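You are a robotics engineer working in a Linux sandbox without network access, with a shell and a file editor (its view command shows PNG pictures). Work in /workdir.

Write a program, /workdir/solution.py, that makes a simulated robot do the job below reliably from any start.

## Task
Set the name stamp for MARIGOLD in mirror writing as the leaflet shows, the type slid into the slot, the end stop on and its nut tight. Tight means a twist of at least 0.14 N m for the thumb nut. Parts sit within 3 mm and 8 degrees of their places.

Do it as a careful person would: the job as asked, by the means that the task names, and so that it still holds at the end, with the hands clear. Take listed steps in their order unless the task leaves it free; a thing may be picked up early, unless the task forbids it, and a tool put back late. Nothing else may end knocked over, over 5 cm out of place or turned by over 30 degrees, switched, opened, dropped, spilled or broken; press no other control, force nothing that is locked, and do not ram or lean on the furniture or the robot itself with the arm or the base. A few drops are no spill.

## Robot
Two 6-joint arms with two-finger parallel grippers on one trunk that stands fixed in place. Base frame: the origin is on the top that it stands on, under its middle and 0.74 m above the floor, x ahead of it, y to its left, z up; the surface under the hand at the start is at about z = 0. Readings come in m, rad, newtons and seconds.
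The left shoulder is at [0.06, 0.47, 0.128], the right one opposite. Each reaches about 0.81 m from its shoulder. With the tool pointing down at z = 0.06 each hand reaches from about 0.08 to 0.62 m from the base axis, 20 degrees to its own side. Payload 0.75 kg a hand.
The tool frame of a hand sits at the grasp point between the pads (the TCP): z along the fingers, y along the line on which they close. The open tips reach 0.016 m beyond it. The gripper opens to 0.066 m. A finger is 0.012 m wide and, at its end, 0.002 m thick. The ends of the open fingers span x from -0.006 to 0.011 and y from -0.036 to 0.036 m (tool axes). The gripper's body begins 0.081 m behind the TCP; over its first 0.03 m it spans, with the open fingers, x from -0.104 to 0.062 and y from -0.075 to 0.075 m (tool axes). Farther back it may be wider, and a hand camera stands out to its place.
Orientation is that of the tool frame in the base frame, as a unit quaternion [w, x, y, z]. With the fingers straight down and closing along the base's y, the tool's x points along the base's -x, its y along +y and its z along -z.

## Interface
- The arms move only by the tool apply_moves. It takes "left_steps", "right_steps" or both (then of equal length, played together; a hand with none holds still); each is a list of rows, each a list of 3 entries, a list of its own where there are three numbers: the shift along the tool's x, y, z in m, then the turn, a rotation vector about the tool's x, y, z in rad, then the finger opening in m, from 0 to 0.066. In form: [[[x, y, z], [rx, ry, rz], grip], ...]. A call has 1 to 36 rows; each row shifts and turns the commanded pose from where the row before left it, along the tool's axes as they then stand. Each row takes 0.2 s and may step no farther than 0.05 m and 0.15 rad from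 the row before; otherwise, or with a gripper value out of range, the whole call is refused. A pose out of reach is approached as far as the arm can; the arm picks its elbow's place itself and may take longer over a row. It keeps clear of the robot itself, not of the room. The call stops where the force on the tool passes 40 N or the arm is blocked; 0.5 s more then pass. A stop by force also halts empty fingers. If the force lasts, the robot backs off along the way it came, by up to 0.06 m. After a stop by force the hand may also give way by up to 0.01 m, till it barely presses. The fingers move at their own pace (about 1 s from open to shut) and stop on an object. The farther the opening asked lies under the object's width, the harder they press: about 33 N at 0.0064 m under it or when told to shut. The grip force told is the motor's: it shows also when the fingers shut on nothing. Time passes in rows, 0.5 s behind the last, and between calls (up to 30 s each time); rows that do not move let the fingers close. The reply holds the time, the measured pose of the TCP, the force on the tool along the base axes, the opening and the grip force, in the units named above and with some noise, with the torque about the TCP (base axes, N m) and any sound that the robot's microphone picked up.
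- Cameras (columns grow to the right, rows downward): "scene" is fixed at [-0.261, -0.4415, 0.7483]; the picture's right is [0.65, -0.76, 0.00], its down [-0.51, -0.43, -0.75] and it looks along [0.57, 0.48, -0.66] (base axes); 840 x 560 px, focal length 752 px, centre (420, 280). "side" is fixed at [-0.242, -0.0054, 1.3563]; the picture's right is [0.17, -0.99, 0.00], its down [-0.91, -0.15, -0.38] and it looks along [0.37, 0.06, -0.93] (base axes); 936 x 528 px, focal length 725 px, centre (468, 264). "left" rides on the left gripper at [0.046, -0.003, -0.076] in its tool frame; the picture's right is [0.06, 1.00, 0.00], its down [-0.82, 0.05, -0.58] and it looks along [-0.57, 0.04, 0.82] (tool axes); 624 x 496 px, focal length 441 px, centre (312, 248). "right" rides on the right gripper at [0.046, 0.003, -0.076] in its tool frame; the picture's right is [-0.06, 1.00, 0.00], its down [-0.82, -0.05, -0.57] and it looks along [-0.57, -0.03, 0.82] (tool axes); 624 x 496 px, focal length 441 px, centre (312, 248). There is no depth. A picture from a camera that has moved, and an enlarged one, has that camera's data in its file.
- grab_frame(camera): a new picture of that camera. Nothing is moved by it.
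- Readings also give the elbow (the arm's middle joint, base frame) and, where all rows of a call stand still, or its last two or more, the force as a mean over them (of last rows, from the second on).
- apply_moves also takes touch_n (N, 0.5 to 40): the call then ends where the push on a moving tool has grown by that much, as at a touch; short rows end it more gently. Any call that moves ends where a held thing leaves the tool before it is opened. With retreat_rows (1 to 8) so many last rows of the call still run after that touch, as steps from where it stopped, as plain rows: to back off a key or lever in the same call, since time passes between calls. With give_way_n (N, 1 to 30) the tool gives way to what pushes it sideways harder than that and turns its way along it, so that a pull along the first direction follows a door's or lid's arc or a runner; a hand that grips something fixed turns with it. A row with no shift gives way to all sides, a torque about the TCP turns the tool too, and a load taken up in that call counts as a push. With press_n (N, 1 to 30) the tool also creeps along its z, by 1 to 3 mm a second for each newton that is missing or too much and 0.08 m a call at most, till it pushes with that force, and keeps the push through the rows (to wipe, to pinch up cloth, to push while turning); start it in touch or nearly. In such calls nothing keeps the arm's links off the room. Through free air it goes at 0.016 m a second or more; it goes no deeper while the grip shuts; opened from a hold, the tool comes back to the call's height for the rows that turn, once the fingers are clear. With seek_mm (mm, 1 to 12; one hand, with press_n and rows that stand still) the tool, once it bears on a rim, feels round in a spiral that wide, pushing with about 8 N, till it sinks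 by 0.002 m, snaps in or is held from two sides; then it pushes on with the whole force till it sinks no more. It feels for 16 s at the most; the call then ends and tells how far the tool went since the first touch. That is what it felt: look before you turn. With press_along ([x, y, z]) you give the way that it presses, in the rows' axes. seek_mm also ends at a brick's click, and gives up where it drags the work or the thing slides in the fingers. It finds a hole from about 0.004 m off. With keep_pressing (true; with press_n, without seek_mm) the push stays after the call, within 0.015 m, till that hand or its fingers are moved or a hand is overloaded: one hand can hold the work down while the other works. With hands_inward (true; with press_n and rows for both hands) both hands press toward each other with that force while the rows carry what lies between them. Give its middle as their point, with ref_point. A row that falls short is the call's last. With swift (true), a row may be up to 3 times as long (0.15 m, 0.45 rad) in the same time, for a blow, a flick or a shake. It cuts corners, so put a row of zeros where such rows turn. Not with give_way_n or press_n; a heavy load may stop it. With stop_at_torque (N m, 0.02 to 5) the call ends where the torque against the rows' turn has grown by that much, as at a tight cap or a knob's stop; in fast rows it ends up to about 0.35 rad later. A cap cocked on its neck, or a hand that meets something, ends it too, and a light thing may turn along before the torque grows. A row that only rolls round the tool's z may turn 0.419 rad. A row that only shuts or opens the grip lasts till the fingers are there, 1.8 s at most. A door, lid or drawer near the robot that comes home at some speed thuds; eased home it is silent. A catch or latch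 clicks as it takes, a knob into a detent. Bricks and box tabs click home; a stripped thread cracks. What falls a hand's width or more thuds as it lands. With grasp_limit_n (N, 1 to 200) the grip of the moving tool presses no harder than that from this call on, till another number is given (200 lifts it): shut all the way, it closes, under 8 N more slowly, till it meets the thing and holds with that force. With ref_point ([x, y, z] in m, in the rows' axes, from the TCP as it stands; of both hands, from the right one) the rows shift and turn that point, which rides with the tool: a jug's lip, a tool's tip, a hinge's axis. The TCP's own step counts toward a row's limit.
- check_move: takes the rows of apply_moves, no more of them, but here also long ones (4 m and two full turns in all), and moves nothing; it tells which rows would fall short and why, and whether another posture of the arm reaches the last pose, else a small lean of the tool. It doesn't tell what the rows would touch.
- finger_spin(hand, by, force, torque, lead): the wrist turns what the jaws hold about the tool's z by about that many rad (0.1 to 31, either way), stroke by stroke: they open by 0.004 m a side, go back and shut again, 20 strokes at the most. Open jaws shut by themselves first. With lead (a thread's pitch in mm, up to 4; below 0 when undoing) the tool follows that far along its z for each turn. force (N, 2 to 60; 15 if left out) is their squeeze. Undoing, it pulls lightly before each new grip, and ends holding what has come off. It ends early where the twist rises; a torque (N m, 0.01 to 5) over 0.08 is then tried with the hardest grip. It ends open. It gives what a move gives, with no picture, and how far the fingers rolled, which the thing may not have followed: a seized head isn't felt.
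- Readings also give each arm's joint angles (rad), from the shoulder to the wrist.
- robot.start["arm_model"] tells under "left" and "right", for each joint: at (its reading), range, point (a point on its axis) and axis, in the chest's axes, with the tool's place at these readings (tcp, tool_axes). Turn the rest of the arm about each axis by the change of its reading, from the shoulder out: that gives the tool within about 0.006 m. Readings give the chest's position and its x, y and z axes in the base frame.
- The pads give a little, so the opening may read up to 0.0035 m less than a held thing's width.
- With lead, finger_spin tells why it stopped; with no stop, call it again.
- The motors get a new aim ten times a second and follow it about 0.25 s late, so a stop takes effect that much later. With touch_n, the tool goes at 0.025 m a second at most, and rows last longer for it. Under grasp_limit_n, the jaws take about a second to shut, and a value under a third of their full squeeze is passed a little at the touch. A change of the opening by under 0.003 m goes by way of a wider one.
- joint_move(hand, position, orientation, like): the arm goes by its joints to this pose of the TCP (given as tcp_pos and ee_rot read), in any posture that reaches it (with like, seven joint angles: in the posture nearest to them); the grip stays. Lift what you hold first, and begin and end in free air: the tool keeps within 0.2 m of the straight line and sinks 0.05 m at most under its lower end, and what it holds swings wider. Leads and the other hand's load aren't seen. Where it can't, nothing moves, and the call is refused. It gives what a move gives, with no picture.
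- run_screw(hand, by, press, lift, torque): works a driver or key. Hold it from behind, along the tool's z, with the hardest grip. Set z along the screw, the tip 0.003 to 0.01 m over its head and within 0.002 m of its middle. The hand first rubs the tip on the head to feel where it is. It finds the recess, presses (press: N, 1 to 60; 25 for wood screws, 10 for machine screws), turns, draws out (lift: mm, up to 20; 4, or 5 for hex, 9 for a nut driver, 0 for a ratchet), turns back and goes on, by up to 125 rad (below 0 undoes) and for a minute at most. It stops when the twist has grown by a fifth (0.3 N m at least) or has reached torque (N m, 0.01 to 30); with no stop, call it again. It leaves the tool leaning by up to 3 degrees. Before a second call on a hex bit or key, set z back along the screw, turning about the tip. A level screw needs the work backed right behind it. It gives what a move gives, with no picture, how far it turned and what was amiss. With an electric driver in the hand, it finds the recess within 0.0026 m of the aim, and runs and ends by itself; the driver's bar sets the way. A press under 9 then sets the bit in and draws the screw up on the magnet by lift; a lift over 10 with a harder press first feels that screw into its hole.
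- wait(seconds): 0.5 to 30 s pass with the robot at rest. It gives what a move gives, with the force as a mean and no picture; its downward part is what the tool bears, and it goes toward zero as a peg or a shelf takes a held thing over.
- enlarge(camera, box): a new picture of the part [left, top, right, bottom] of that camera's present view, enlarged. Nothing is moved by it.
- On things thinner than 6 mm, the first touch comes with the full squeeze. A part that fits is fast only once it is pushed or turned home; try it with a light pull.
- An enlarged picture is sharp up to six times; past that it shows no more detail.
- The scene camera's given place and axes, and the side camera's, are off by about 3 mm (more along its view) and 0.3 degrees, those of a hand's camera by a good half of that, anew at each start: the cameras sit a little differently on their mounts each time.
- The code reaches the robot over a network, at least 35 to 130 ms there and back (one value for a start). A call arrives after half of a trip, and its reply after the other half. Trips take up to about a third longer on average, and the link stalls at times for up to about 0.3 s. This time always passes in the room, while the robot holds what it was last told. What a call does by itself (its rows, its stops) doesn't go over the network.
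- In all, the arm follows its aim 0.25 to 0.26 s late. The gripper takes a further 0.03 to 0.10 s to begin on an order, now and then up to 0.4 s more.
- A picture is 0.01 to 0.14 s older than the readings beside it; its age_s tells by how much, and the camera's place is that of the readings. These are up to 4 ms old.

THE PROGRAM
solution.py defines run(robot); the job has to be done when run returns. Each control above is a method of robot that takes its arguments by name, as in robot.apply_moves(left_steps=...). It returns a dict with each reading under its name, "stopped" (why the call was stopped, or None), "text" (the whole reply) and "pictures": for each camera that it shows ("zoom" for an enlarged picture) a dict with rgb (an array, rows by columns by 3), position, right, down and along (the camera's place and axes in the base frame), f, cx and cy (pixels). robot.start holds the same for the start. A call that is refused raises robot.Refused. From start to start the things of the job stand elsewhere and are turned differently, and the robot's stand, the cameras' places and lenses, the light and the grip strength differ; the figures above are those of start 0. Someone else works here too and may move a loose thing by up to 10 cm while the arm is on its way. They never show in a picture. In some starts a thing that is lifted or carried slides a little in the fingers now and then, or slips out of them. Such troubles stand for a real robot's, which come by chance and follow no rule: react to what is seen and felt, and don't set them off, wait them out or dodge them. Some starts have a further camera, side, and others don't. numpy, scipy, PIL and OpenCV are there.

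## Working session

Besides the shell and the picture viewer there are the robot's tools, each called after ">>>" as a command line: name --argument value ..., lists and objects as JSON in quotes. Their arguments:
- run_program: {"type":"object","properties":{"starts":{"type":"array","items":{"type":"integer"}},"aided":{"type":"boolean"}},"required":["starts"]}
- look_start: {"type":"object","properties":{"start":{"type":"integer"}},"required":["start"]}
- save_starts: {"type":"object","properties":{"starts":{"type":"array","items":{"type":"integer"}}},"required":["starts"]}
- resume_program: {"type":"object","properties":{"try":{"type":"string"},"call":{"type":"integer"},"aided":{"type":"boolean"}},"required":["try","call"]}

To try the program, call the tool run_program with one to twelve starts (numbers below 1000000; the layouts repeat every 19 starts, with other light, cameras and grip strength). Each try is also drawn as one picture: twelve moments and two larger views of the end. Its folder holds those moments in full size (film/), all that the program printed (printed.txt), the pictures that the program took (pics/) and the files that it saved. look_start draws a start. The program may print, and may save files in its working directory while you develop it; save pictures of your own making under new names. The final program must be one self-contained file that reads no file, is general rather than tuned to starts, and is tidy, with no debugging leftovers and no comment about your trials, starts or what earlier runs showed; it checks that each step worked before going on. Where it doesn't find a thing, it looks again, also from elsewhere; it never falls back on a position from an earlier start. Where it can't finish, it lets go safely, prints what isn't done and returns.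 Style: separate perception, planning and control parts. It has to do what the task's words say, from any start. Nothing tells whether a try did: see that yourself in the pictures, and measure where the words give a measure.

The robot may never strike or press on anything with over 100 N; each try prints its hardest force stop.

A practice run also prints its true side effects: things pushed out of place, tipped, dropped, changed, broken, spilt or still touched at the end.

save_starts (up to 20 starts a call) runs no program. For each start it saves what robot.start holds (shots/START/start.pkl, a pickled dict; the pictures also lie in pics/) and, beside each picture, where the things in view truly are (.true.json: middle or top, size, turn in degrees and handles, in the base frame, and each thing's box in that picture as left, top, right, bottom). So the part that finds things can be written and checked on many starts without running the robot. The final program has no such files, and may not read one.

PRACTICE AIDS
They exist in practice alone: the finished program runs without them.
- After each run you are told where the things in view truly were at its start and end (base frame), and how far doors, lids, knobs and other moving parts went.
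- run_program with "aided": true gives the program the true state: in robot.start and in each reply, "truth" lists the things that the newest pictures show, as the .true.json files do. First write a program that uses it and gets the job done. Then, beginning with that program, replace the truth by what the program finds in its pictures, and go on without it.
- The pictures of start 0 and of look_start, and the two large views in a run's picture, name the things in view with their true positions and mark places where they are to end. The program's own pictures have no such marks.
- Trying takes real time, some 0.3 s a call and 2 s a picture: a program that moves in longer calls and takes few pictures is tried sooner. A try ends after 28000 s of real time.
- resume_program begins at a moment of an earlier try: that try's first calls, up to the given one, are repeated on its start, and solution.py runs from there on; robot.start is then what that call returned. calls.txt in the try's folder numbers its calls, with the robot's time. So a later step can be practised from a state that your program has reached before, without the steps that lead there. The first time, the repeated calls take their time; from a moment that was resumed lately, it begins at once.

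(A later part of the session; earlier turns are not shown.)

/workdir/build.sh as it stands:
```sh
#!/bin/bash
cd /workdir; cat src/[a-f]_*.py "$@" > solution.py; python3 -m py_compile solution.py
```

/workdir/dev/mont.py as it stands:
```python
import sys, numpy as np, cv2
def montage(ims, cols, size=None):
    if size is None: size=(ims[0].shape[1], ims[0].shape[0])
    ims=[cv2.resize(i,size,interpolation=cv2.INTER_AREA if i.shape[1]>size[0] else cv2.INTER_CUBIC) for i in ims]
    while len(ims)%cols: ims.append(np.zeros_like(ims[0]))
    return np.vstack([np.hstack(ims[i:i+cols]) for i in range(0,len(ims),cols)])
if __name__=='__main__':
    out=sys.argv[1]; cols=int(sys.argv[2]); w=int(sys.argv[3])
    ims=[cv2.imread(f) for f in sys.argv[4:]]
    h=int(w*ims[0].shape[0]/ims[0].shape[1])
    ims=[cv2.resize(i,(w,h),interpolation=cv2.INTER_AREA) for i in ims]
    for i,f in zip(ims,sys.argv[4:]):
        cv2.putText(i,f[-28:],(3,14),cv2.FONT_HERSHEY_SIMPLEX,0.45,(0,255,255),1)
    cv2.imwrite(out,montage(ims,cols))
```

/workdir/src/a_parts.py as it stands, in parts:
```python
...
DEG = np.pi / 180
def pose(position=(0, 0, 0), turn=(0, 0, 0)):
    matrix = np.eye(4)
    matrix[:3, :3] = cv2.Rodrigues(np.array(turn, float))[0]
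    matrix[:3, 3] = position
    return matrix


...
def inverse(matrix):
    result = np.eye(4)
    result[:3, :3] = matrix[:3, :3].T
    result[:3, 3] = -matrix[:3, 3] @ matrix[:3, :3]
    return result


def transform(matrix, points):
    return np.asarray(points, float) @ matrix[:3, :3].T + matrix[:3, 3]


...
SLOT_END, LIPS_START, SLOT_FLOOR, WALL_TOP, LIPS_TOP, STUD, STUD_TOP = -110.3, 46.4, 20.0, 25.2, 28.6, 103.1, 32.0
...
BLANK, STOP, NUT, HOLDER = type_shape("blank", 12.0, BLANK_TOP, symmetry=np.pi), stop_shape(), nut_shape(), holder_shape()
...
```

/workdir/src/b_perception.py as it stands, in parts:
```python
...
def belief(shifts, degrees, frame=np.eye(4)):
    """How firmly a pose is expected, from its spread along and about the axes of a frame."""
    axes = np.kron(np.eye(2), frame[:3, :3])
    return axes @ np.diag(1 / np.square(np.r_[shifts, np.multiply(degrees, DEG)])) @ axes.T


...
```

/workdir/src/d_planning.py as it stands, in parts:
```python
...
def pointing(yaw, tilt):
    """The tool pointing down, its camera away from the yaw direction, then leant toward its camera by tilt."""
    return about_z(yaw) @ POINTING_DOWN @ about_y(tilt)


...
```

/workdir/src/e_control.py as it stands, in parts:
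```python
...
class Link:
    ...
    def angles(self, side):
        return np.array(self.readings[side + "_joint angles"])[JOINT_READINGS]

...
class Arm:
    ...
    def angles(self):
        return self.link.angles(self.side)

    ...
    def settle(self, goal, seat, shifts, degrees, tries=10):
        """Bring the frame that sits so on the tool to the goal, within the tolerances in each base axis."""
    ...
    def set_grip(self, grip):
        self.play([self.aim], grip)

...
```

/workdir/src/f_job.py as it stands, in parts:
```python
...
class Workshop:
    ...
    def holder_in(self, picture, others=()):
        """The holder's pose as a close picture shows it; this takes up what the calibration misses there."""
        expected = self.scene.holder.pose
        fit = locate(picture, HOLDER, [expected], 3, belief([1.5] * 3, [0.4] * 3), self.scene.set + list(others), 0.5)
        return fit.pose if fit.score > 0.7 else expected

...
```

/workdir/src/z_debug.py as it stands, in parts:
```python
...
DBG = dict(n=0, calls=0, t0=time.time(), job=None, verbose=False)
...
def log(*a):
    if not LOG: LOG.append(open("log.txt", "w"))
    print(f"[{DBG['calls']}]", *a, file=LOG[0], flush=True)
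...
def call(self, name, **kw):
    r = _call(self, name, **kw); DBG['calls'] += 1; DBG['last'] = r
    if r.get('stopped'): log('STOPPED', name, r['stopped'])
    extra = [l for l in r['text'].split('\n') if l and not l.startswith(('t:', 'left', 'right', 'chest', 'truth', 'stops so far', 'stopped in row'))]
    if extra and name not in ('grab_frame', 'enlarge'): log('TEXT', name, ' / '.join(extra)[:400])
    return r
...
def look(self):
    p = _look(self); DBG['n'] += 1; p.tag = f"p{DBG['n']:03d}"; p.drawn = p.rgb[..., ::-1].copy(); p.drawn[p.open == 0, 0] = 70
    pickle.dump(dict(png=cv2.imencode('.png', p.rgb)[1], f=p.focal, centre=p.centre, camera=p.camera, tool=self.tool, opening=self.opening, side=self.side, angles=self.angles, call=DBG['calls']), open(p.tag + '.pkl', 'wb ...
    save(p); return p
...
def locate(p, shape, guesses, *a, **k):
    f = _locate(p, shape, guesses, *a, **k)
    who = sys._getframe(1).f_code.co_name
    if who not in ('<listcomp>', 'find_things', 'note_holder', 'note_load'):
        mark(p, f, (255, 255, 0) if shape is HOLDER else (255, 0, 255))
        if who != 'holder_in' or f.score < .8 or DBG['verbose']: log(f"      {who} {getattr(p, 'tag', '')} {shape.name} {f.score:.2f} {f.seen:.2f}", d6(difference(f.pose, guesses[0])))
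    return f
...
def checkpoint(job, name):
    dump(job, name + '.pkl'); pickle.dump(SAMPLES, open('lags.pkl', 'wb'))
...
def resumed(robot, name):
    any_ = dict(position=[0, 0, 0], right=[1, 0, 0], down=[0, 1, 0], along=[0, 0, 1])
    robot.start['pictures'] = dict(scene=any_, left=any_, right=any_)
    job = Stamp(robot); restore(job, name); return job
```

```bash
cd /workdir && ls runs/012_start6 | head -50; tail -40 runs/012_start6/log.txt; tail -12 runs/012_start6/calls.txt | cut -c1-400; cat runs/012_start6/printed.txt | tail -30
```

```text
calls.txt
film
film.png
lags.pkl
log.txt
onstud.pkl
p001.jpg
p001.pkl
p002.jpg
p002.pkl
p003.jpg
p003.pkl
p004.jpg
p004.pkl
p005.jpg
p005.pkl
p006.jpg
p006.pkl
p007.jpg
p007.pkl
p008.jpg
p008.pkl
p009.jpg
p009.pkl
p010.jpg
p010.pkl
p011.jpg
p011.pkl
p012.jpg
p012.pkl
p013.jpg
p013.pkl
p014.jpg
p014.pkl
p015.jpg
p015.pkl
p016.jpg
p016.pkl
p017.jpg
p017.pkl
p018.jpg
p018.pkl
p019.jpg
p019.pkl
p020.jpg
p020.pkl
pics
printed.txt
solution.py
[498]       glide by run err [0.9 0.3 0.3] [-0.2 -0.4  0.4] F [0.3 0.2 2. ]
[499]       load p011 0.93 0.60 [ 0.1  0.  -0.1] [ 0.   0.4 -0. ] op 18.6
[499]       holder_in p011 holder 0.90 0.40 [-0.  -0.2 -0. ] [-0.  -0.4 -0. ]
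[500]       settle from [ 0.6  0.1 -2. ] [ 0.1 -0.5  0.3] n=1 left 0.8
[501]       load p012 0.94 0.60 [-0.  0.  0.] [0.  0.1 0. ] op 18.6
[501]       holder_in p012 holder 0.89 0.41 [ 0.4 -0.1  0.4] [-0.  -0.6 -0.1]
[504]       settle from [ 0.1  0.4 -1.6] [ 0.5 -0.  -0.1] n=3 left 0.6
[505]       load p013 0.94 0.61 [-0. -0. -0.] [ 0.1 -0.   0. ] op 18.6
[505]       holder_in p013 holder 0.90 0.39 [0.7 0.2 0.7] [ 0.  -0.5 -0.1]
[512]       settle from [ 0.2  0.4 -0.5] [ 0.6  0.  -0. ] n=7 left 0.9
[513]       load p014 0.90 0.61 [-0. -0.  0.] [0.1 0.1 0. ] op 18.6
[513]       holder_in p014 holder 0.89 0.38 [-0.1  0.2  0.3] [ 0.1 -0.6 -0. ]
[514]       load p015 0.91 0.61 [ 0. -0. -0.] [-0. -0. -0.] op 18.6
[514]       holder_in p015 holder 0.88 0.38 [-0.1  0.2  0.4] [ 0.  -0.5 -0. ]
[514] hover [0.4 0.4 2.2] [-0.4 -0.3 -0.6] roll -0.546 M [-0.19, 0.07, -0.01]
[515]       glide by run err [ 0.   0.3 -1. ] [ 0.1 -0.1  0.1] F [3.3 4.3 8.6]
[516]       load p016 0.91 0.59 [-0.1  0.1 -0. ] [-0.4 -0.7 -0. ] op 18.6
[516]       holder_in p016 holder 0.88 0.37 [-0.4  0.3  0.2] [ 0.1 -0.5  0.1]
[516] down [ 0.3  0.  -0.9] [-0.4  0.6 -0.1] roll -0.552 M [-0.16, 0.25, -0.04]
[517]       glide by run err [ 0.1  1.1 -3.4] [-0.3 -0.2  0.3] F [-2.7 -3.9  8. ]
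[518]       load p017 0.91 0.59 [-0.  0. -0.] [-0.1 -0.  -0. ] op 18.6
[518]       holder_in p017 holder 0.90 0.37 [-0.3 -0.5 -0.6] [-0.1 -0.4 -0.1]
[518] down [ 0.3  0.  -0.9] [-0.2  0.4 -0.3] roll -0.543 M [0.06, 0.18, -0.01]
[519] TEXT finger_spin fingers rolled: 8.552 / strokes: 6
[519] t: 844.0 | left_tcp_pos: [0.318, 0.3796, 0.2319] | left_ee_rot: [-0.001, -0.003, 1.0, 0.003] | left_wrist_force: [0.4, 0.2, 0.2] | left_mean force: [0.08, 0.11, 0.05] | left_moment: [0.02, -0.01, -0.02] | left_opening: 0.0294 | left_gripper_force: 0.1 | left_joint angles: [0.34, -0.279, 0.0, 1.855, -0.003, 1.573, 0.344] | left_elbow: [0.036, 0.4791, 0.433] | right_tcp_pos: [0.333, -0.0841, 0.0512] | right_ee_rot: [0.009, 0.714, 0.7, 0.002] | right_wrist_force: [0.8, 1.9, -0.1] | right_mean force: [1.69, 2.07, 0.34] | right_moment: [-0.09, 0.04, 0.03] | right_opening: 0.0659 | right_gripper_force: 0.0 | right_joint angles: [0.963, 0.494, 0.0, 1.463, -0.019, 1.183, 2.562] | right_elbow: [0.171, -0.3101, 0.3642] | chest position: [-0.0001, 0.0002, 0.1279] | chest axes: [[1.0, 0.0, 0.0], [0.0, 1.0, 0.0], [0.0, 0.0, 1.0]] | fingers rolled: 8.552 | strokes: 6
[520]       holder_in p018 holder 0.85 0.35 [-0.5  0.1 -0.3] [-0.1 -0.4  0.1]
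[520]       run p018 thumb nut 0.89 1.00 [-0.   0.7 -1.6] [-0.2  0.3 -0. ]
[520] nut 0.8938722624549301 [-0.7 -0.  -1.6] [-0.3 -0.2  0. ] tool [ 2.5 -0.7 17.4] [-179.8   -2.3   -1.5]
[521] STOPPED finger_spin the grip shut on nothing
[521] TEXT finger_spin fingers rolled: 3.613 / strokes: 4 / stopped: the grip shut on nothing
[521] t: 952.5 | left_tcp_pos: [0.318, 0.3796, 0.2319] | left_ee_rot: [-0.001, -0.003, 1.0, 0.003] | left_wrist_force: [-0.1, -1.0, 0.8] | left_mean force: [0.03, 0.06, -0.15] | left_moment: [0.02, 0.0, 0.01] | left_opening: 0.0294 | left_gripper_force: 0.1 | left_joint angles: [0.34, -0.281, 0.0, 1.855, -0.003, 1.573, 0.344] | left_elbow: [0.036, 0.4791, 0.433] | right_tcp_pos: [0.3192, -0.0662, 0.0429] | right_ee_rot: [0.003, 0.564, 0.826, 0.009] | right_wrist_force: [-1.1, -1.7, 1.2] | right_mean force: [-2.23, -2.33, 1.35] | right_moment: [-0.01, 0.06, -0.04] | right_opening: 0.0 | right_gripper_force: 23.7 | right_joint angles: [1.002, 0.517, 0.0, 1.454, -0.005, 1.154, 2.203] | right_elbow: [0.1681, -0.3021, 0.3589] | chest position: [-0.0001, 0.0002, 0.1279] | chest axes: [[1.0, 0.0, 0.0], [0.0, 1.0, 0.0], [0.0, 0.0, 1.0]] | fingers rolled: 3.613 | strokes: 4 | stopped: the grip shut on nothing
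[522]       holder_in p019 holder 0.92 0.14 [-0.4 -0.2  0.1] [ 0.   0.6 -0.1]
[522]       run p019 thumb nut 0.00 0.00 [ 2.2 -0.3 -1.9] [-0.4 -1.   0.6]
[522] nut 0.0 [ 0.3  2.2 -1.9] [ 1.1 -0.4  0.6] tool [-15.3 -15.1   8.7] [-175.   -37.4   -0.3]
[523] STOPPED finger_spin the jaws are shut, and hold nothing
[523] TEXT finger_spin fingers rolled: 0.0 / strokes: 0 / stopped: the jaws are shut, and hold nothing
[523] t: 955.0 | left_tcp_pos: [0.318, 0.3796, 0.2319] | left_ee_rot: [-0.001, -0.003, 1.0, 0.003] | left_wrist_force: [0.9, -0.3, 0.5] | left_mean force: [0.01, -0.04, 0.11] | left_moment: [0.01, -0.01, 0.01] | left_opening: 0.0294 | left_gripper_force: 0.0 | left_joint angles: [0.34, -0.281, 0.0, 1.855, -0.003, 1.573, 0.344] | left_elbow: [0.036, 0.4791, 0.433] | right_tcp_pos: [0.3195, -0.0662, 0.0429] | right_ee_rot: [0.003, 0.564, 0.826, 0.009] | right_wrist_force: [-1.6, -2.1, 1.1] | right_mean force: [-2.03, -2.05, 1.15] | right_moment: [0.02, 0.04, 0.01] | right_opening: 0.0 | right_gripper_force: 23.6 | right_joint angles: [1.002, 0.517, 0.0, 1.454, -0.005, 1.154, 2.203] | right_elbow: [0.1681, -0.3021, 0.3589] | chest position: [-0.0001, 0.0002, 0.1279] | chest axes: [[1.0, 0.0, 0.0], [0.0, 1.0, 0.0], [0.0, 0.0, 1.0]] | fingers rolled: 0.0 | strokes: 0 | stopped: the jaws are shut, and hold nothing
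[524]       holder_in p020 holder 0.93 0.14 [-0.6 -0.2  0.1] [ 0.1  0.6 -0. ]
[524]       run p020 thumb nut 0.00 0.00 [ 2.9 -2.3 -3.4] [-1.6 -1.6  0.5]
[524] nut 0.0 [ 2.2  2.9 -3.4] [ 1.6 -1.6  0.5] tool [-15.4 -14.9   8.7] [-175.   -37.3   -0.4]
513 761.2 s grab_frame
514 761.6 s grab_frame
515 763.8 s apply_moves
516 763.9 s grab_frame
517 765.8 s apply_moves
518 765.9 s grab_frame
519 844.0 s finger_spin
520 844.1 s grab_frame
521 952.5 s finger_spin
522 952.6 s grab_frame
523 955.0 s finger_spin
524 955.1 s grab_frame
```

View /workdir/start0/pics/000_scene.png

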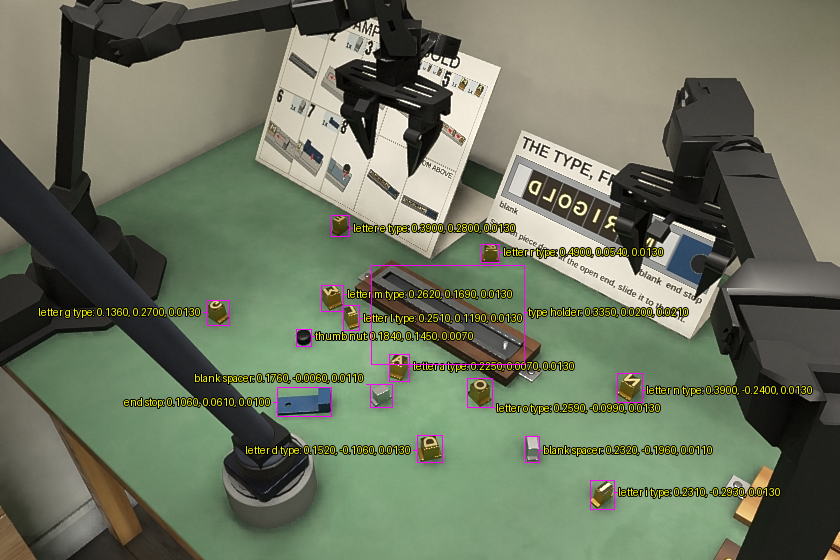

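```bash
cd /workdir && cat > src/x5.py <<'EOF'
def run(robot):
    job = resumed(robot, '/workdir/runs/012_start6/onstud.pkl'); DBG['verbose'] = True
    arm = job.arms['right']; S = arm.side
    def roll(to, pace, **k):
        n = int(np.ceil(abs(to - arm.aim[5]) / pace)); d = (to - arm.aim[5]) / n
        r = job.link.call('apply_moves', **{S + '_steps': [[[0, 0, 0], [0, 0, d], arm.grip / 1000]] * n}, **k)
        arm.aim = np.r_[arm.aim[:5], to]
        log(f"roll to {to:.2f} at {arm.angles[5]:.3f} M", r[S + '_moment'], 'F', r[S + '_wrist_force'], 'op', r[S + '_opening'], r[S + '_gripper_force'], r['stopped'], 't', r['t'])
        return r['stopped']
    def where():
        p = arm.look(); H = job.holder_in(p)
        f = locate(p, NUT, [H @ pose((STUD, 0, z)) for z in (24, 27, 30)], 4, belief((1, 1, 3), (1, 1, 1)), grain=.4)
        t = inverse(f.pose) @ arm.tool
        log('nut', round(f.score, 2), transform(inverse(H), f.pose[:3, 3]).round(2).tolist(), 'tip', transform(t, (0, 0, 15.5)).round(2).tolist(), 'axis', t[:2, 2] / DEG)
        return f, H
    arm.grip = 0
    stopped = roll(2.85, .4, stop_at_torque=.15)
    for stroke in range(16):
        if stopped: break
        where()
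        arm.set_grip(28)
        roll(-2.85, .41)
        f, H = where()
        goal = H @ inverse(H) @ f.pose
        R = (inverse(H) @ arm.tool); yaw = np.arctan2(-R[1, 0], -R[0, 0])
        goal = pose(f.pose[:3, 3]) @ pose((0,0,0), Rotation.from_matrix(H[:3,:3]).as_rotvec()) @ pose((0, 0, 5.5)) @ pointing(yaw, 0)
        arm.settle(goal, pose((0, 0, 15.5)), (.6, .6, 1.5), (1.2, 1.2, 10), 4)
        arm.set_grip(0)
        stopped = roll(2.85, .4, stop_at_torque=.15)
    for _ in range(2):
        r = job.link.call('wait', seconds=.5); log(r[S + '_moment'], arm.angles)
    where(); checkpoint(job, 'seated')
EOF
./build.sh src/z_debug.py src/x5.py
```

```text
(no output)
```

>>> resume_program --try "012_start6" --call 518

```text
start 6: the program ran to its end; ended at 852 s after 61 calls; force stops 0; side effects: type nut is still touched; picture: runs/013_start6/film.png
truly, at the start (base frame, m): blank spacer middle [0.405, 0.356, 0.011], turned 45.0 degrees; letter d type middle [0.431, -0.145, 0.013], turned -113.0 degrees; letter l type middle [0.232, 0.201, 0.013], turned 153.0 degrees; letter o type middle [0.251, -0.118, 0.013], turned 88.0 degrees; letter g type middle [0.168, -0.067, 0.013], turned -35.0 degrees; letter i type middle [0.171, 0.051, 0.013], turned 33.0 degrees; letter r type middle [0.263, 0.285, 0.013], turned -74.0 degrees; letter a type middle [0.287, -0.256, 0.013], turned -55.0 degrees; letter m type middle [0.228, 0.039, 0.013], turned 12.0 degrees; blank spacer middle [0.432, -0.076, 0.011], turned 96.0 degrees; end stop middle [0.21, 0.118, 0.01], turned -108.0 degrees; thumb nut middle [0.274, 0.223, 0.007], turned -48.0 degrees; type holder middle [0.335, 0.02, 0.021], turned -90.0 degrees; letter n type middle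 [0.39, -0.24, 0.013], turned -94.0 degrees; pattern card middle [0.573, -0.151, 0.076], turned -96.0 degrees; letter e type middle [0.39, 0.28, 0.013], turned -87.0 degrees
truly, at the end (base frame, m): blank spacer middle [0.334, -0.022, 0.031], turned 90.0 degrees; letter d type middle [0.335, 0.11, 0.033], turned -90.0 degrees; letter l type middle [0.335, 0.094, 0.033], turned -90.0 degrees; letter o type middle [0.335, 0.078, 0.033], turned 90.0 degrees; letter g type middle [0.335, 0.059, 0.033], turned -90.0 degrees; letter i type middle [0.335, 0.045, 0.033], turned -90.0 degrees; letter r type middle [0.335, 0.032, 0.033], turned -90.0 degrees; letter a type middle [0.335, 0.015, 0.033], turned -90.0 degrees; letter m type middle [0.335, -0.005, 0.033], turned -90.0 degrees; blank spacer middle [0.336, 0.124, 0.031], turned 90.0 degrees; end stop middle [0.334, -0.063, 0.029], turned -90.0 degrees; thumb nut middle [0.335, -0.083, 0.032], turned 21.0 degrees; type holder middle [0.335, 0.02, 0.021], turned -90.0 degrees; letter n type middle [0.39, -0.24, 0.013], turned -94.0 degrees; pattern card middle [0.573, -0.151, 0.076], turned -96.0 degrees; letter e type middle [0.39, 0.28, 0.013], turned -87.0 degrees
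```

```bash
cd /workdir && cat runs/013_start6/log.txt | cut -c1-220; cat runs/013_start6/printed.txt | tail
```

```text
[519] roll to 2.85 at 2.841 M [-0.17, 0.21, 0.01] F [3.0, 4.6, 5.4] op 0.0186 32.7 None t 768.5
[520]       holder_in p001 holder 0.90 0.24 [-0.9  0.2 -0.6] [-0.4 -0.5  0.2]
[520]       where p001 thumb nut 0.91 0.59 [0.2 0.5 6.8] [-0.5  0.5 -0. ]
[520] nut 0.91 [102.65, 0.27, 30.77] tip [-1.65, 0.68, 4.2] axis [-0.6  1.4]
[522] roll to -2.85 at -2.848 M [-0.01, 0.01, 0.02] F [-3.0, -2.7, 0.1] op 0.0275 0.1 None t 773.2
[523]       holder_in p002 holder 0.80 0.28 [-0.5  0.5  0.5] [-0.1 -0.5  0.1]
[523]       where p002 thumb nut 0.85 1.00 [0.3 0.  6. ] [-0.9  0.3 -0. ]
[523] nut 0.85 [103.09, 0.31, 30.0] tip [2.22, -2.09, -0.56] axis [0.3 0.7]
[527]       settle from [2.1 2.2 6. ] [1.2 0.4 0. ] n=4 left 2.1
[529] roll to 2.85 at 2.840 M [0.05, -0.01, 0.07] F [2.7, 5.0, -2.8] op 0.0182 32.8 None t 782.6
[530]       holder_in p003 holder 0.89 0.24 [-1.   0.2 -0.5] [-0.1 -0.5  0.2]
[530]       where p003 thumb nut 0.88 0.59 [0.2 0.6 6.1] [-0.8  0.4 -0. ]
[530] nut 0.88 [102.54, 0.23, 30.07] tip [0.53, 0.06, 8.49] axis [-0.5  0.6]
[532] roll to -2.85 at -2.841 M [-0.12, 0.06, 0.0] F [4.0, 6.0, -1.3] op 0.0282 0.1 None t 787.3
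[533]       holder_in p004 holder 0.80 0.32 [-1.   0.7  0.3] [-0.1 -0.5  0.1]
[533]       where p004 thumb nut 0.84 1.00 [0.4 0.  5.6] [-0.6  0.4 -0. ]
[533] nut 0.84 [103.06, 0.47, 29.56] tip [1.58, -0.39, 9.64] axis [-0.1  0.4]
[537]       settle from [ 0.4  1.5 -4.2] [0.5 0.  0. ] n=4 left 1.5
[539] roll to 2.85 at 2.838 M [0.04, -0.08, 0.03] F [-0.7, -1.1, 3.9] op 0.0186 32.8 None t 796.3
[540]       holder_in p005 holder 0.89 0.23 [-0.6 -0.1 -0.2] [-0.1 -0.5  0.1]
[540]       where p005 thumb nut 0.87 0.56 [0.2 0.8 5.3] [-0.8  0.6 -0. ]
[540] nut 0.87 [102.34, 0.29, 29.3] tip [1.13, -0.08, 3.75] axis [-0.6  0.6]
[542] roll to -2.85 at -2.845 M [-0.11, 0.12, 0.01] F [0.5, 1.4, 1.7] op 0.0275 0.3 None t 801.0
[543]       holder_in p006 holder 0.80 0.28 [-0.5  0.  -0.2] [-0.1 -0.4  0. ]
[543]       where p006 thumb nut 0.83 1.00 [ 0.4 -0.   4.5] [-0.9  0.5 -0. ]
[543] nut 0.83 [103.12, 0.39, 28.48] tip [0.63, -0.61, 3.01] axis [-0.7  0.4]
[545]       settle from [0.6 0.6 2.5] [ 0.2 -0.1  0. ] n=2 left 0.9
[547] roll to 2.85 at 2.841 M [0.03, 0.0, 0.03] F [0.2, 0.3, -3.1] op 0.0189 33.1 None t 808.0
[548]       holder_in p007 holder 0.86 0.23 [-0.7  0.2 -0.5] [-0.2 -0.8  0.3]
[548]       where p007 thumb nut 0.90 0.62 [0.3 0.4 4.8] [-0.6  0.4 -0. ]
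[548] nut 0.9 [102.76, 0.37, 28.81] tip [0.87, -0.02, 4.0] axis [-0.5  0.1]
[550] roll to -2.85 at -2.850 M [0.12, -0.14, 0.07] F [-0.7, 0.8, -3.7] op 0.0278 0.1 None t 812.7
[551]       holder_in p008 holder 0.82 0.28 [-0.1  0.3  0.5] [-0.  -0.4 -0. ]
[551]       where p008 thumb nut 0.80 1.00 [ 0.4 -0.1  3.7] [-0.9  0.4 -0. ]
[551] nut 0.8 [103.23, 0.43, 27.72] tip [-0.62, -0.05, 7.39] axis [-1.1  0.7]
[554]       settle from [ 0.  -0.7 -1.9] [-0.2  0.2 -0. ] n=3 left 0.7
[556] roll to 2.85 at 2.834 M [-0.22, 0.01, 0.04] F [2.3, 2.6, 2.8] op 0.0189 32.8 None t 820.6
[557]       holder_in p009 holder 0.89 0.23 [-0.8  0.1 -0.5] [-0.4 -0.5  0.3]
[557]       where p009 thumb nut 0.89 0.62 [0.2 0.1 3.3] [-0.3  0.4 -0. ]
[557] nut 0.89 [103.04, 0.23, 27.31] tip [0.01, 0.21, 5.9] axis [-0.9  0.4]
[559] roll to -2.85 at -2.848 M [-0.1, 0.12, -0.03] F [0.6, 0.4, 2.5] op 0.0278 0.0 None t 825.4
[560]       holder_in p010 holder 0.80 0.26 [ 0.  -0.1 -0.2] [-0.  -0.4 -0.1]
[560]       where p010 thumb nut 0.82 1.00 [ 0.4 -0.1  2.7] [-0.9  0.4 -0. ]
[560] nut 0.82 [103.23, 0.37, 26.69] tip [0.21, -0.15, 5.9] axis [-0.9  0.4]
[560]       settle from [ 0.1  0.1 -0.4] [0. 0. 0.] n=0 left 0.3
[562] roll to 2.85 at 2.838 M [-0.05, 0.16, 0.01] F [2.4, 3.2, 3.6] op 0.0189 33.2 None t 830.4
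[563]       holder_in p011 holder 0.89 0.23 [-1.1 -0.3 -1.3] [-0.4 -0.6  0.2]
[563]       where p011 thumb nut 0.86 0.60 [0.4 0.4 2.8] [-0.4  0.4 -0. ]
[563] nut 0.86 [102.73, 0.4, 26.84] tip [0.8, -0.07, 4.74] axis [-0.7  0.1]
[565] roll to -2.85 at -2.850 M [-0.07, 0.03, -0.01] F [-2.1, -2.7, 1.1] op 0.0278 0.0 None t 835.1
[566]       holder_in p012 holder 0.81 0.26 [-0.2  0.2 -0.3] [-0.1 -0.4 -0.1]
[566]       where p012 thumb nut 0.83 1.00 [0.6 0.1 2.4] [-0.6  0.8 -0. ]
[566] nut 0.83 [103.02, 0.59, 26.39] tip [1.78, -1.4, 4.4] axis [-0.4  0.5]
[568]       settle from [1.3 1.7 1.1] [ 0.2 -0.3  0. ] n=2 left 0.7
[570] roll to 2.85 at 2.833 M [-0.18, 0.09, 0.03] F [2.0, 4.3, 3.8] op 0.0186 33.3 None t 842.1
[571]       holder_in p013 holder 0.84 0.21 [-0.5  9.9 -0.1] [-0.  -0.2  0.2]
[571]       where p013 thumb nut 0.54 0.54 [ 1.6 -3.   9.9] [0.4 0.2 0. ]
[571] nut 0.54 [106.07, 1.69, 33.93] tip [4.98, -1.0, -3.66] axis [-0.   0.8]
[573] roll to -2.85 at -2.852 M [-0.14, 0.09, 0.04] F [1.0, 1.2, 1.7] op 0.0278 0.0 None t 846.8
[574]       holder_in p014 holder 0.85 0.28 [-0.7  0.6  0.3] [-0.  -0.2  0.1]
[574]       where p014 thumb nut 0.83 1.00 [0.7 0.6 1.8] [-0.1  0.5 -0. ]
[574] nut 0.83 [102.49, 0.74, 25.75] tip [-0.3, -0.63, 4.08] axis [-0.5  0.9]
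[574]       settle from [ 0.6 -0.3  1.4] [-0.4  0.3 -0. ] n=0 left 1.0
[576] STOPPED apply_moves stopped in row 3 (right hand): the torque grew by the amount asked; the commanded pose is now the measured one
[576] roll to 2.85 at -2.243 M [-0.18, 0.07, -0.18] F [1.2, 2.6, 0.2] op 0.0186 32.8 stopped in row 3 (right hand): the torque grew by the amount asked; the commanded pose is now the measured one t 849.5
[577] [-0.22, 0.1, -0.13] [ 1.   0.5  1.5 -0.   1.1 -2.2]
[578] [-0.16, 0.12, -0.1] [ 1.   0.5  1.5 -0.   1.1 -2.2]
[579]       holder_in p015 holder 0.80 0.24 [-0.2  0.5  0.3] [-0.2 -0.5  0.1]
[579]       where p015 thumb nut 0.93 0.60 [ 0.  -0.2  0. ] [ 0.1  0.6 -0. ]
[579] nut 0.93 [103.29, 0.02, 24.04] tip [-0.14, 1.9, 5.38] axis [-0.6  0.9]
```

```bash
cd /workdir && cat > src/x6.py <<'EOF'
def run(robot):
    S = 'right'
    def go(d, n=1, still=2, grip=0, **k):
        r = robot.apply_moves(right_steps=[[[0, 0, 0], [0, 0, d], grip]] * n + [[[0, 0, 0], [0, 0, 0], grip]] * still, **k)
        extra = [l for l in r['text'].split('\n') if l and not l.startswith(('t:', 'left', 'right', 'chest'))]
        log(f"d {d} at {r[S + '_joint angles'][6]:.3f} M", r[S + '_moment'], 'F', r[S + '_wrist_force'], 'op', r[S + '_opening'], r[S + '_gripper_force'], r['stopped'], extra)
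        return r
    r = go(0); log(sorted(r))
    for i in range(45): go(.02)
    for i in range(5): go(.1)
    for i in range(12): go(-.02)
EOF
./build.sh src/z_debug.py src/x6.py
```

```text
(no output)
```

>>> resume_program --try "013_start6" --call 575

```text
start 6: the program ran to its end; ended at 925 s after 63 calls; force stops 0; side effects: none; picture: runs/014_start6/film.png
truly, at the start (base frame, m): blank spacer middle [0.405, 0.356, 0.011], turned 45.0 degrees; letter d type middle [0.431, -0.145, 0.013], turned -113.0 degrees; letter l type middle [0.232, 0.201, 0.013], turned 153.0 degrees; letter o type middle [0.251, -0.118, 0.013], turned 88.0 degrees; letter g type middle [0.168, -0.067, 0.013], turned -35.0 degrees; letter i type middle [0.171, 0.051, 0.013], turned 33.0 degrees; letter r type middle [0.263, 0.285, 0.013], turned -74.0 degrees; letter a type middle [0.287, -0.256, 0.013], turned -55.0 degrees; letter m type middle [0.228, 0.039, 0.013], turned 12.0 degrees; blank spacer middle [0.432, -0.076, 0.011], turned 96.0 degrees; end stop middle [0.21, 0.118, 0.01], turned -108.0 degrees; thumb nut middle [0.274, 0.223, 0.007], turned -48.0 degrees; type holder middle [0.335, 0.02, 0.021], turned -90.0 degrees; letter n type middle [0.39, -0.24, 0.013], turned -94.0 degrees; pattern card middle [0.573, -0.151, 0.076], turned -96.0 degrees; letter e type middle [0.39, 0.28, 0.013], turned -87.0 degrees
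truly, at the end (base frame, m): letter d type middle [0.336, 0.11, 0.033], turned -90.0 degrees; letter l type middle [0.335, 0.094, 0.033], turned -90.0 degrees; letter o type middle [0.336, 0.078, 0.033], turned 90.0 degrees; letter g type middle [0.335, 0.059, 0.033], turned -90.0 degrees; letter i type middle [0.335, 0.045, 0.033], turned -90.0 degrees; letter r type middle [0.335, 0.032, 0.033], turned -90.0 degrees; blank spacer middle [0.336, 0.124, 0.031], turned 90.0 degrees; end stop middle [0.335, -0.062, 0.029], turned -91.0 degrees; thumb nut middle [0.335, -0.083, 0.032], turned 20.0 degrees; type holder middle [0.335, 0.02, 0.021], turned -90.0 degrees; letter n type middle [0.39, -0.24, 0.013], turned -94.0 degrees; pattern card middle [0.573, -0.151, 0.076], turned -96.0 degrees; letter e type middle [0.39, 0.28, 0.013], turned -87.0 degrees; leaflet middle [0.558, 0.281, 0.133], turned -94.0 degrees; knurled nut middle [0.43, -0.45, 0.005], turned -90.0 degrees; buckle middle [0.225, -0.448, 0.016], turned -90.0 degrees
```

```bash
cd /workdir && cat runs/014_start6/log.txt | cut -c1-260; python3 dev/mont.py tmp/a.png 2 624 runs/013_start6/p012.jpg runs/013_start6/p013.jpg runs/013_start6/p014.jpg runs/013_start6/p015.jpg
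```

```text
[0] d 0 at -2.861 M [-0.19, 0.12, -0.01] F [3.7, 4.6, 1.8] op 0.0186 32.7 None []
[0] ['chest axes', 'chest position', 'left_ee_rot', 'left_elbow', 'left_gripper_force', 'left_joint angles', 'left_mean force', 'left_moment', 'left_opening', 'left_tcp_pos', 'left_wrist_force', 'pictures', "right joints allow a turn about the tool's z of", 'r
[0] d 0.02 at -2.852 M [0.05, -0.27, 0.02] F [-1.8, -3.1, 0.5] op 0.0186 33.0 None []
[0] d 0.02 at -2.826 M [0.02, -0.31, 0.06] F [-1.4, -3.1, -0.3] op 0.0186 33.1 None []
[0] d 0.02 at -2.803 M [-0.21, 0.08, 0.01] F [2.2, 2.0, 2.5] op 0.0186 33.1 None []
[0] d 0.02 at -2.782 M [-0.18, 0.16, 0.05] F [2.8, 2.5, 1.9] op 0.0186 32.8 None []
[0] d 0.02 at -2.775 M [0.1, -0.26, 0.09] F [-1.7, -2.4, -0.4] op 0.0186 33.2 None []
[0] d 0.02 at -2.745 M [0.01, -0.24, 0.07] F [-1.4, -2.7, 0.1] op 0.0186 33.4 None []
[0] d 0.02 at -2.726 M [-0.14, 0.15, 0.02] F [1.8, 1.7, 4.3] op 0.0186 33.0 None []
[0] d 0.02 at -2.712 M [0.05, -0.29, 0.1] F [-1.6, -2.7, 0.1] op 0.0186 32.4 None []
[0] d 0.02 at -2.684 M [-0.1, 0.2, 0.05] F [1.8, 2.5, 2.3] op 0.0186 32.5 None []
[0] d 0.02 at -2.670 M [0.16, -0.25, 0.11] F [-0.4, -2.5, 0.4] op 0.0186 32.7 None []
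[0] d 0.02 at -2.648 M [-0.01, -0.24, 0.08] F [-1.2, -3.8, -0.4] op 0.0186 33.7 None []
[0] d 0.02 at -2.635 M [0.05, -0.17, 0.11] F [-1.3, -1.8, -0.1] op 0.0186 32.7 None []
[0] d 0.02 at -2.608 M [-0.09, 0.19, 0.13] F [1.9, 1.1, 2.5] op 0.0186 32.9 None []
[0] d 0.02 at -2.588 M [-0.07, 0.12, 0.13] F [0.6, -1.2, 0.3] op 0.0186 33.0 None []
[0] d 0.02 at -2.573 M [-0.09, 0.21, 0.06] F [3.0, 1.6, 2.7] op 0.0186 32.6 None []
[0] d 0.02 at -2.552 M [0.05, -0.2, 0.14] F [-0.8, -2.6, -0.5] op 0.0186 32.9 None []
[0] d 0.02 at -2.532 M [-0.02, 0.11, 0.09] F [0.4, -0.9, 1.3] op 0.0186 33.2 None []
[0] d 0.02 at -2.513 M [-0.2, 0.17, 0.11] F [2.8, 2.5, 2.4] op 0.0186 32.9 None []
[0] d 0.02 at -2.496 M [-0.07, -0.18, 0.15] F [0.8, 0.5, -0.2] op 0.0186 32.7 None []
[0] d 0.02 at -2.471 M [-0.19, 0.15, 0.13] F [4.4, 5.2, 3.8] op 0.0186 33.3 None []
[0] d 0.02 at -2.454 M [0.07, -0.2, 0.21] F [-0.6, -2.1, 0.5] op 0.0186 32.8 None []
[0] d 0.02 at -2.436 M [0.12, -0.13, 0.19] F [-0.5, -2.9, 0.0] op 0.0186 33.4 None []
[0] d 0.02 at -2.423 M [0.03, -0.09, 0.19] F [1.7, -0.8, -0.1] op 0.0186 32.7 None []
[0] d 0.02 at -2.393 M [-0.2, 0.12, 0.17] F [3.8, 4.6, 3.6] op 0.0186 33.1 None []
[0] d 0.02 at -2.381 M [0.05, -0.1, 0.2] F [1.6, -0.2, -0.9] op 0.0186 33.1 None []
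[0] d 0.02 at -2.365 M [0.11, -0.17, 0.23] F [1.8, 0.7, -0.6] op 0.0186 32.9 None []
[0] d 0.02 at -2.344 M [0.15, -0.12, 0.22] F [-1.1, -2.5, 1.4] op 0.0186 33.0 None []
[0] d 0.02 at -2.323 M [0.09, -0.07, 0.21] F [-1.1, -3.7, -1.1] op 0.0186 32.5 None []
[0] d 0.02 at -2.306 M [0.09, -0.11, 0.31] F [0.8, 0.9, -0.5] op 0.0186 33.0 None []
[0] d 0.02 at -2.290 M [0.12, -0.11, 0.23] F [1.7, -0.7, -0.2] op 0.0186 33.1 None []
[0] d 0.02 at -2.265 M [0.0, -0.1, 0.26] F [1.1, -0.2, 0.8] op 0.0186 32.8 None []
[0] d 0.02 at -2.251 M [-0.04, -0.11, 0.27] F [1.1, 0.8, -0.3] op 0.0186 32.8 None []
[0] d 0.02 at -2.229 M [0.21, -0.15, 0.29] F [-2.9, -5.9, 0.4] op 0.0186 33.2 None []
[0] d 0.02 at -2.210 M [0.14, -0.09, 0.33] F [0.3, -0.3, 0.3] op 0.0186 33.1 None []
[0] d 0.02 at -2.192 M [0.03, -0.16, 0.3] F [-1.2, -3.6, -0.1] op 0.0186 32.9 None []
[0] d 0.02 at -2.175 M [0.18, -0.14, 0.36] F [-1.8, -3.1, 0.1] op 0.0186 32.8 None []
[0] d 0.02 at -2.155 M [0.16, -0.12, 0.3] F [-1.7, -5.4, -0.3] op 0.0186 33.0 None []
[0] d 0.02 at -2.128 M [0.17, -0.19, 0.28] F [-0.6, -3.6, 0.9] op 0.0186 32.9 None []
[0] d 0.02 at -2.107 M [0.11, -0.11, 0.32] F [0.2, -3.2, 1.2] op 0.0189 32.8 None []
[0] d 0.02 at -2.087 M [0.18, -0.18, 0.3] F [-0.5, -2.7, -0.2] op 0.0189 33.0 None []
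[0] d 0.02 at -2.066 M [0.15, -0.15, 0.3] F [-0.2, -3.1, 0.3] op 0.0189 33.0 None []
[0] d 0.02 at -2.049 M [0.16, -0.13, 0.28] F [-2.1, -2.8, 0.3] op 0.0189 32.8 None []
[0] d 0.02 at -2.025 M [0.16, -0.13, 0.26] F [-1.6, -2.9, -0.5] op 0.0189 33.7 None []
[0] d 0.02 at -2.007 M [0.2, -0.16, 0.26] F [-1.4, -2.7, -0.6] op 0.0189 32.9 None []
[0] d 0.02 at -1.976 M [0.16, -0.17, 0.13] F [-1.4, -5.5, -0.2] op 0.0189 33.4 None []
[0] d 0.1 at -1.868 M [0.18, -0.09, 0.11] F [-0.3, -4.0, 0.1] op 0.0182 33.2 None []
[0] d 0.1 at -1.778 M [0.2, -0.12, 0.17] F [0.0, -2.7, -0.7] op 0.0182 33.6 None []
[0] d 0.1 at -1.658 M [-0.2, 0.09, -0.03] F [1.7, 3.0, 0.2] op 0.0 26.0 stopped in row 3 (right hand): the held thing left the tool; the commanded pose is now the measured one ['stopped in row 3 (right hand): the held thing left the tool; the commanded pose is
[0] d 0.1 at -1.562 M [0.2, -0.06, 0.04] F [0.0, -0.1, -0.1] op 0.0 25.6 None []
[0] d 0.1 at -1.459 M [-0.09, 0.13, -0.02] F [2.7, 3.5, 0.1] op 0.0 26.0 None []
[0] d -0.02 at -1.470 M [0.13, -0.05, -0.04] F [1.0, 0.4, 0.6] op 0.0 25.3 None []
[0] d -0.02 at -1.503 M [0.12, -0.18, -0.01] F [-1.3, -2.9, -0.6] op 0.0 25.9 None []
[0] d -0.02 at -1.515 M [0.16, -0.04, -0.02] F [-1.6, -2.1, -1.4] op 0.0 26.3 None []
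[0] d -0.02 at -1.541 M [-0.2, 0.1, 0.03] F [1.8, 3.6, 0.8] op 0.0 25.8 None []
[0] d -0.02 at -1.557 M [-0.13, 0.02, 0.0] F [1.7, 1.5, -0.1] op 0.0 25.5 None []
[0] d -0.02 at -1.581 M [-0.15, 0.02, -0.02] F [0.3, 2.7, 0.3] op 0.0 25.5 None []
[0] d -0.02 at -1.597 M [-0.13, 0.01, 0.01] F [2.2, 2.2, 0.6] op 0.0 25.6 None []
[0] d -0.02 at -1.614 M [-0.06, -0.03, -0.01] F [-0.1, -0.4, 0.6] op 0.0 25.8 None []
[0] d -0.02 at -1.637 M [-0.08, -0.02, 0.01] F [0.4, 0.8, -0.4] op 0.0 25.9 None []
[0] d -0.02 at -1.653 M [-0.16, 0.11, 0.0] F [0.7, 0.2, 1.0] op 0.0 25.7 None []
[0] d -0.02 at -1.676 M [-0.22, 0.06, 0.03] F [0.7, 1.0, 0.9] op 0.0 25.5 None []
[0] d -0.02 at -1.698 M [-0.19, 0.07, 0.02] F [0.4, 1.1, 0.6] op 0.0 25.6 None []
```

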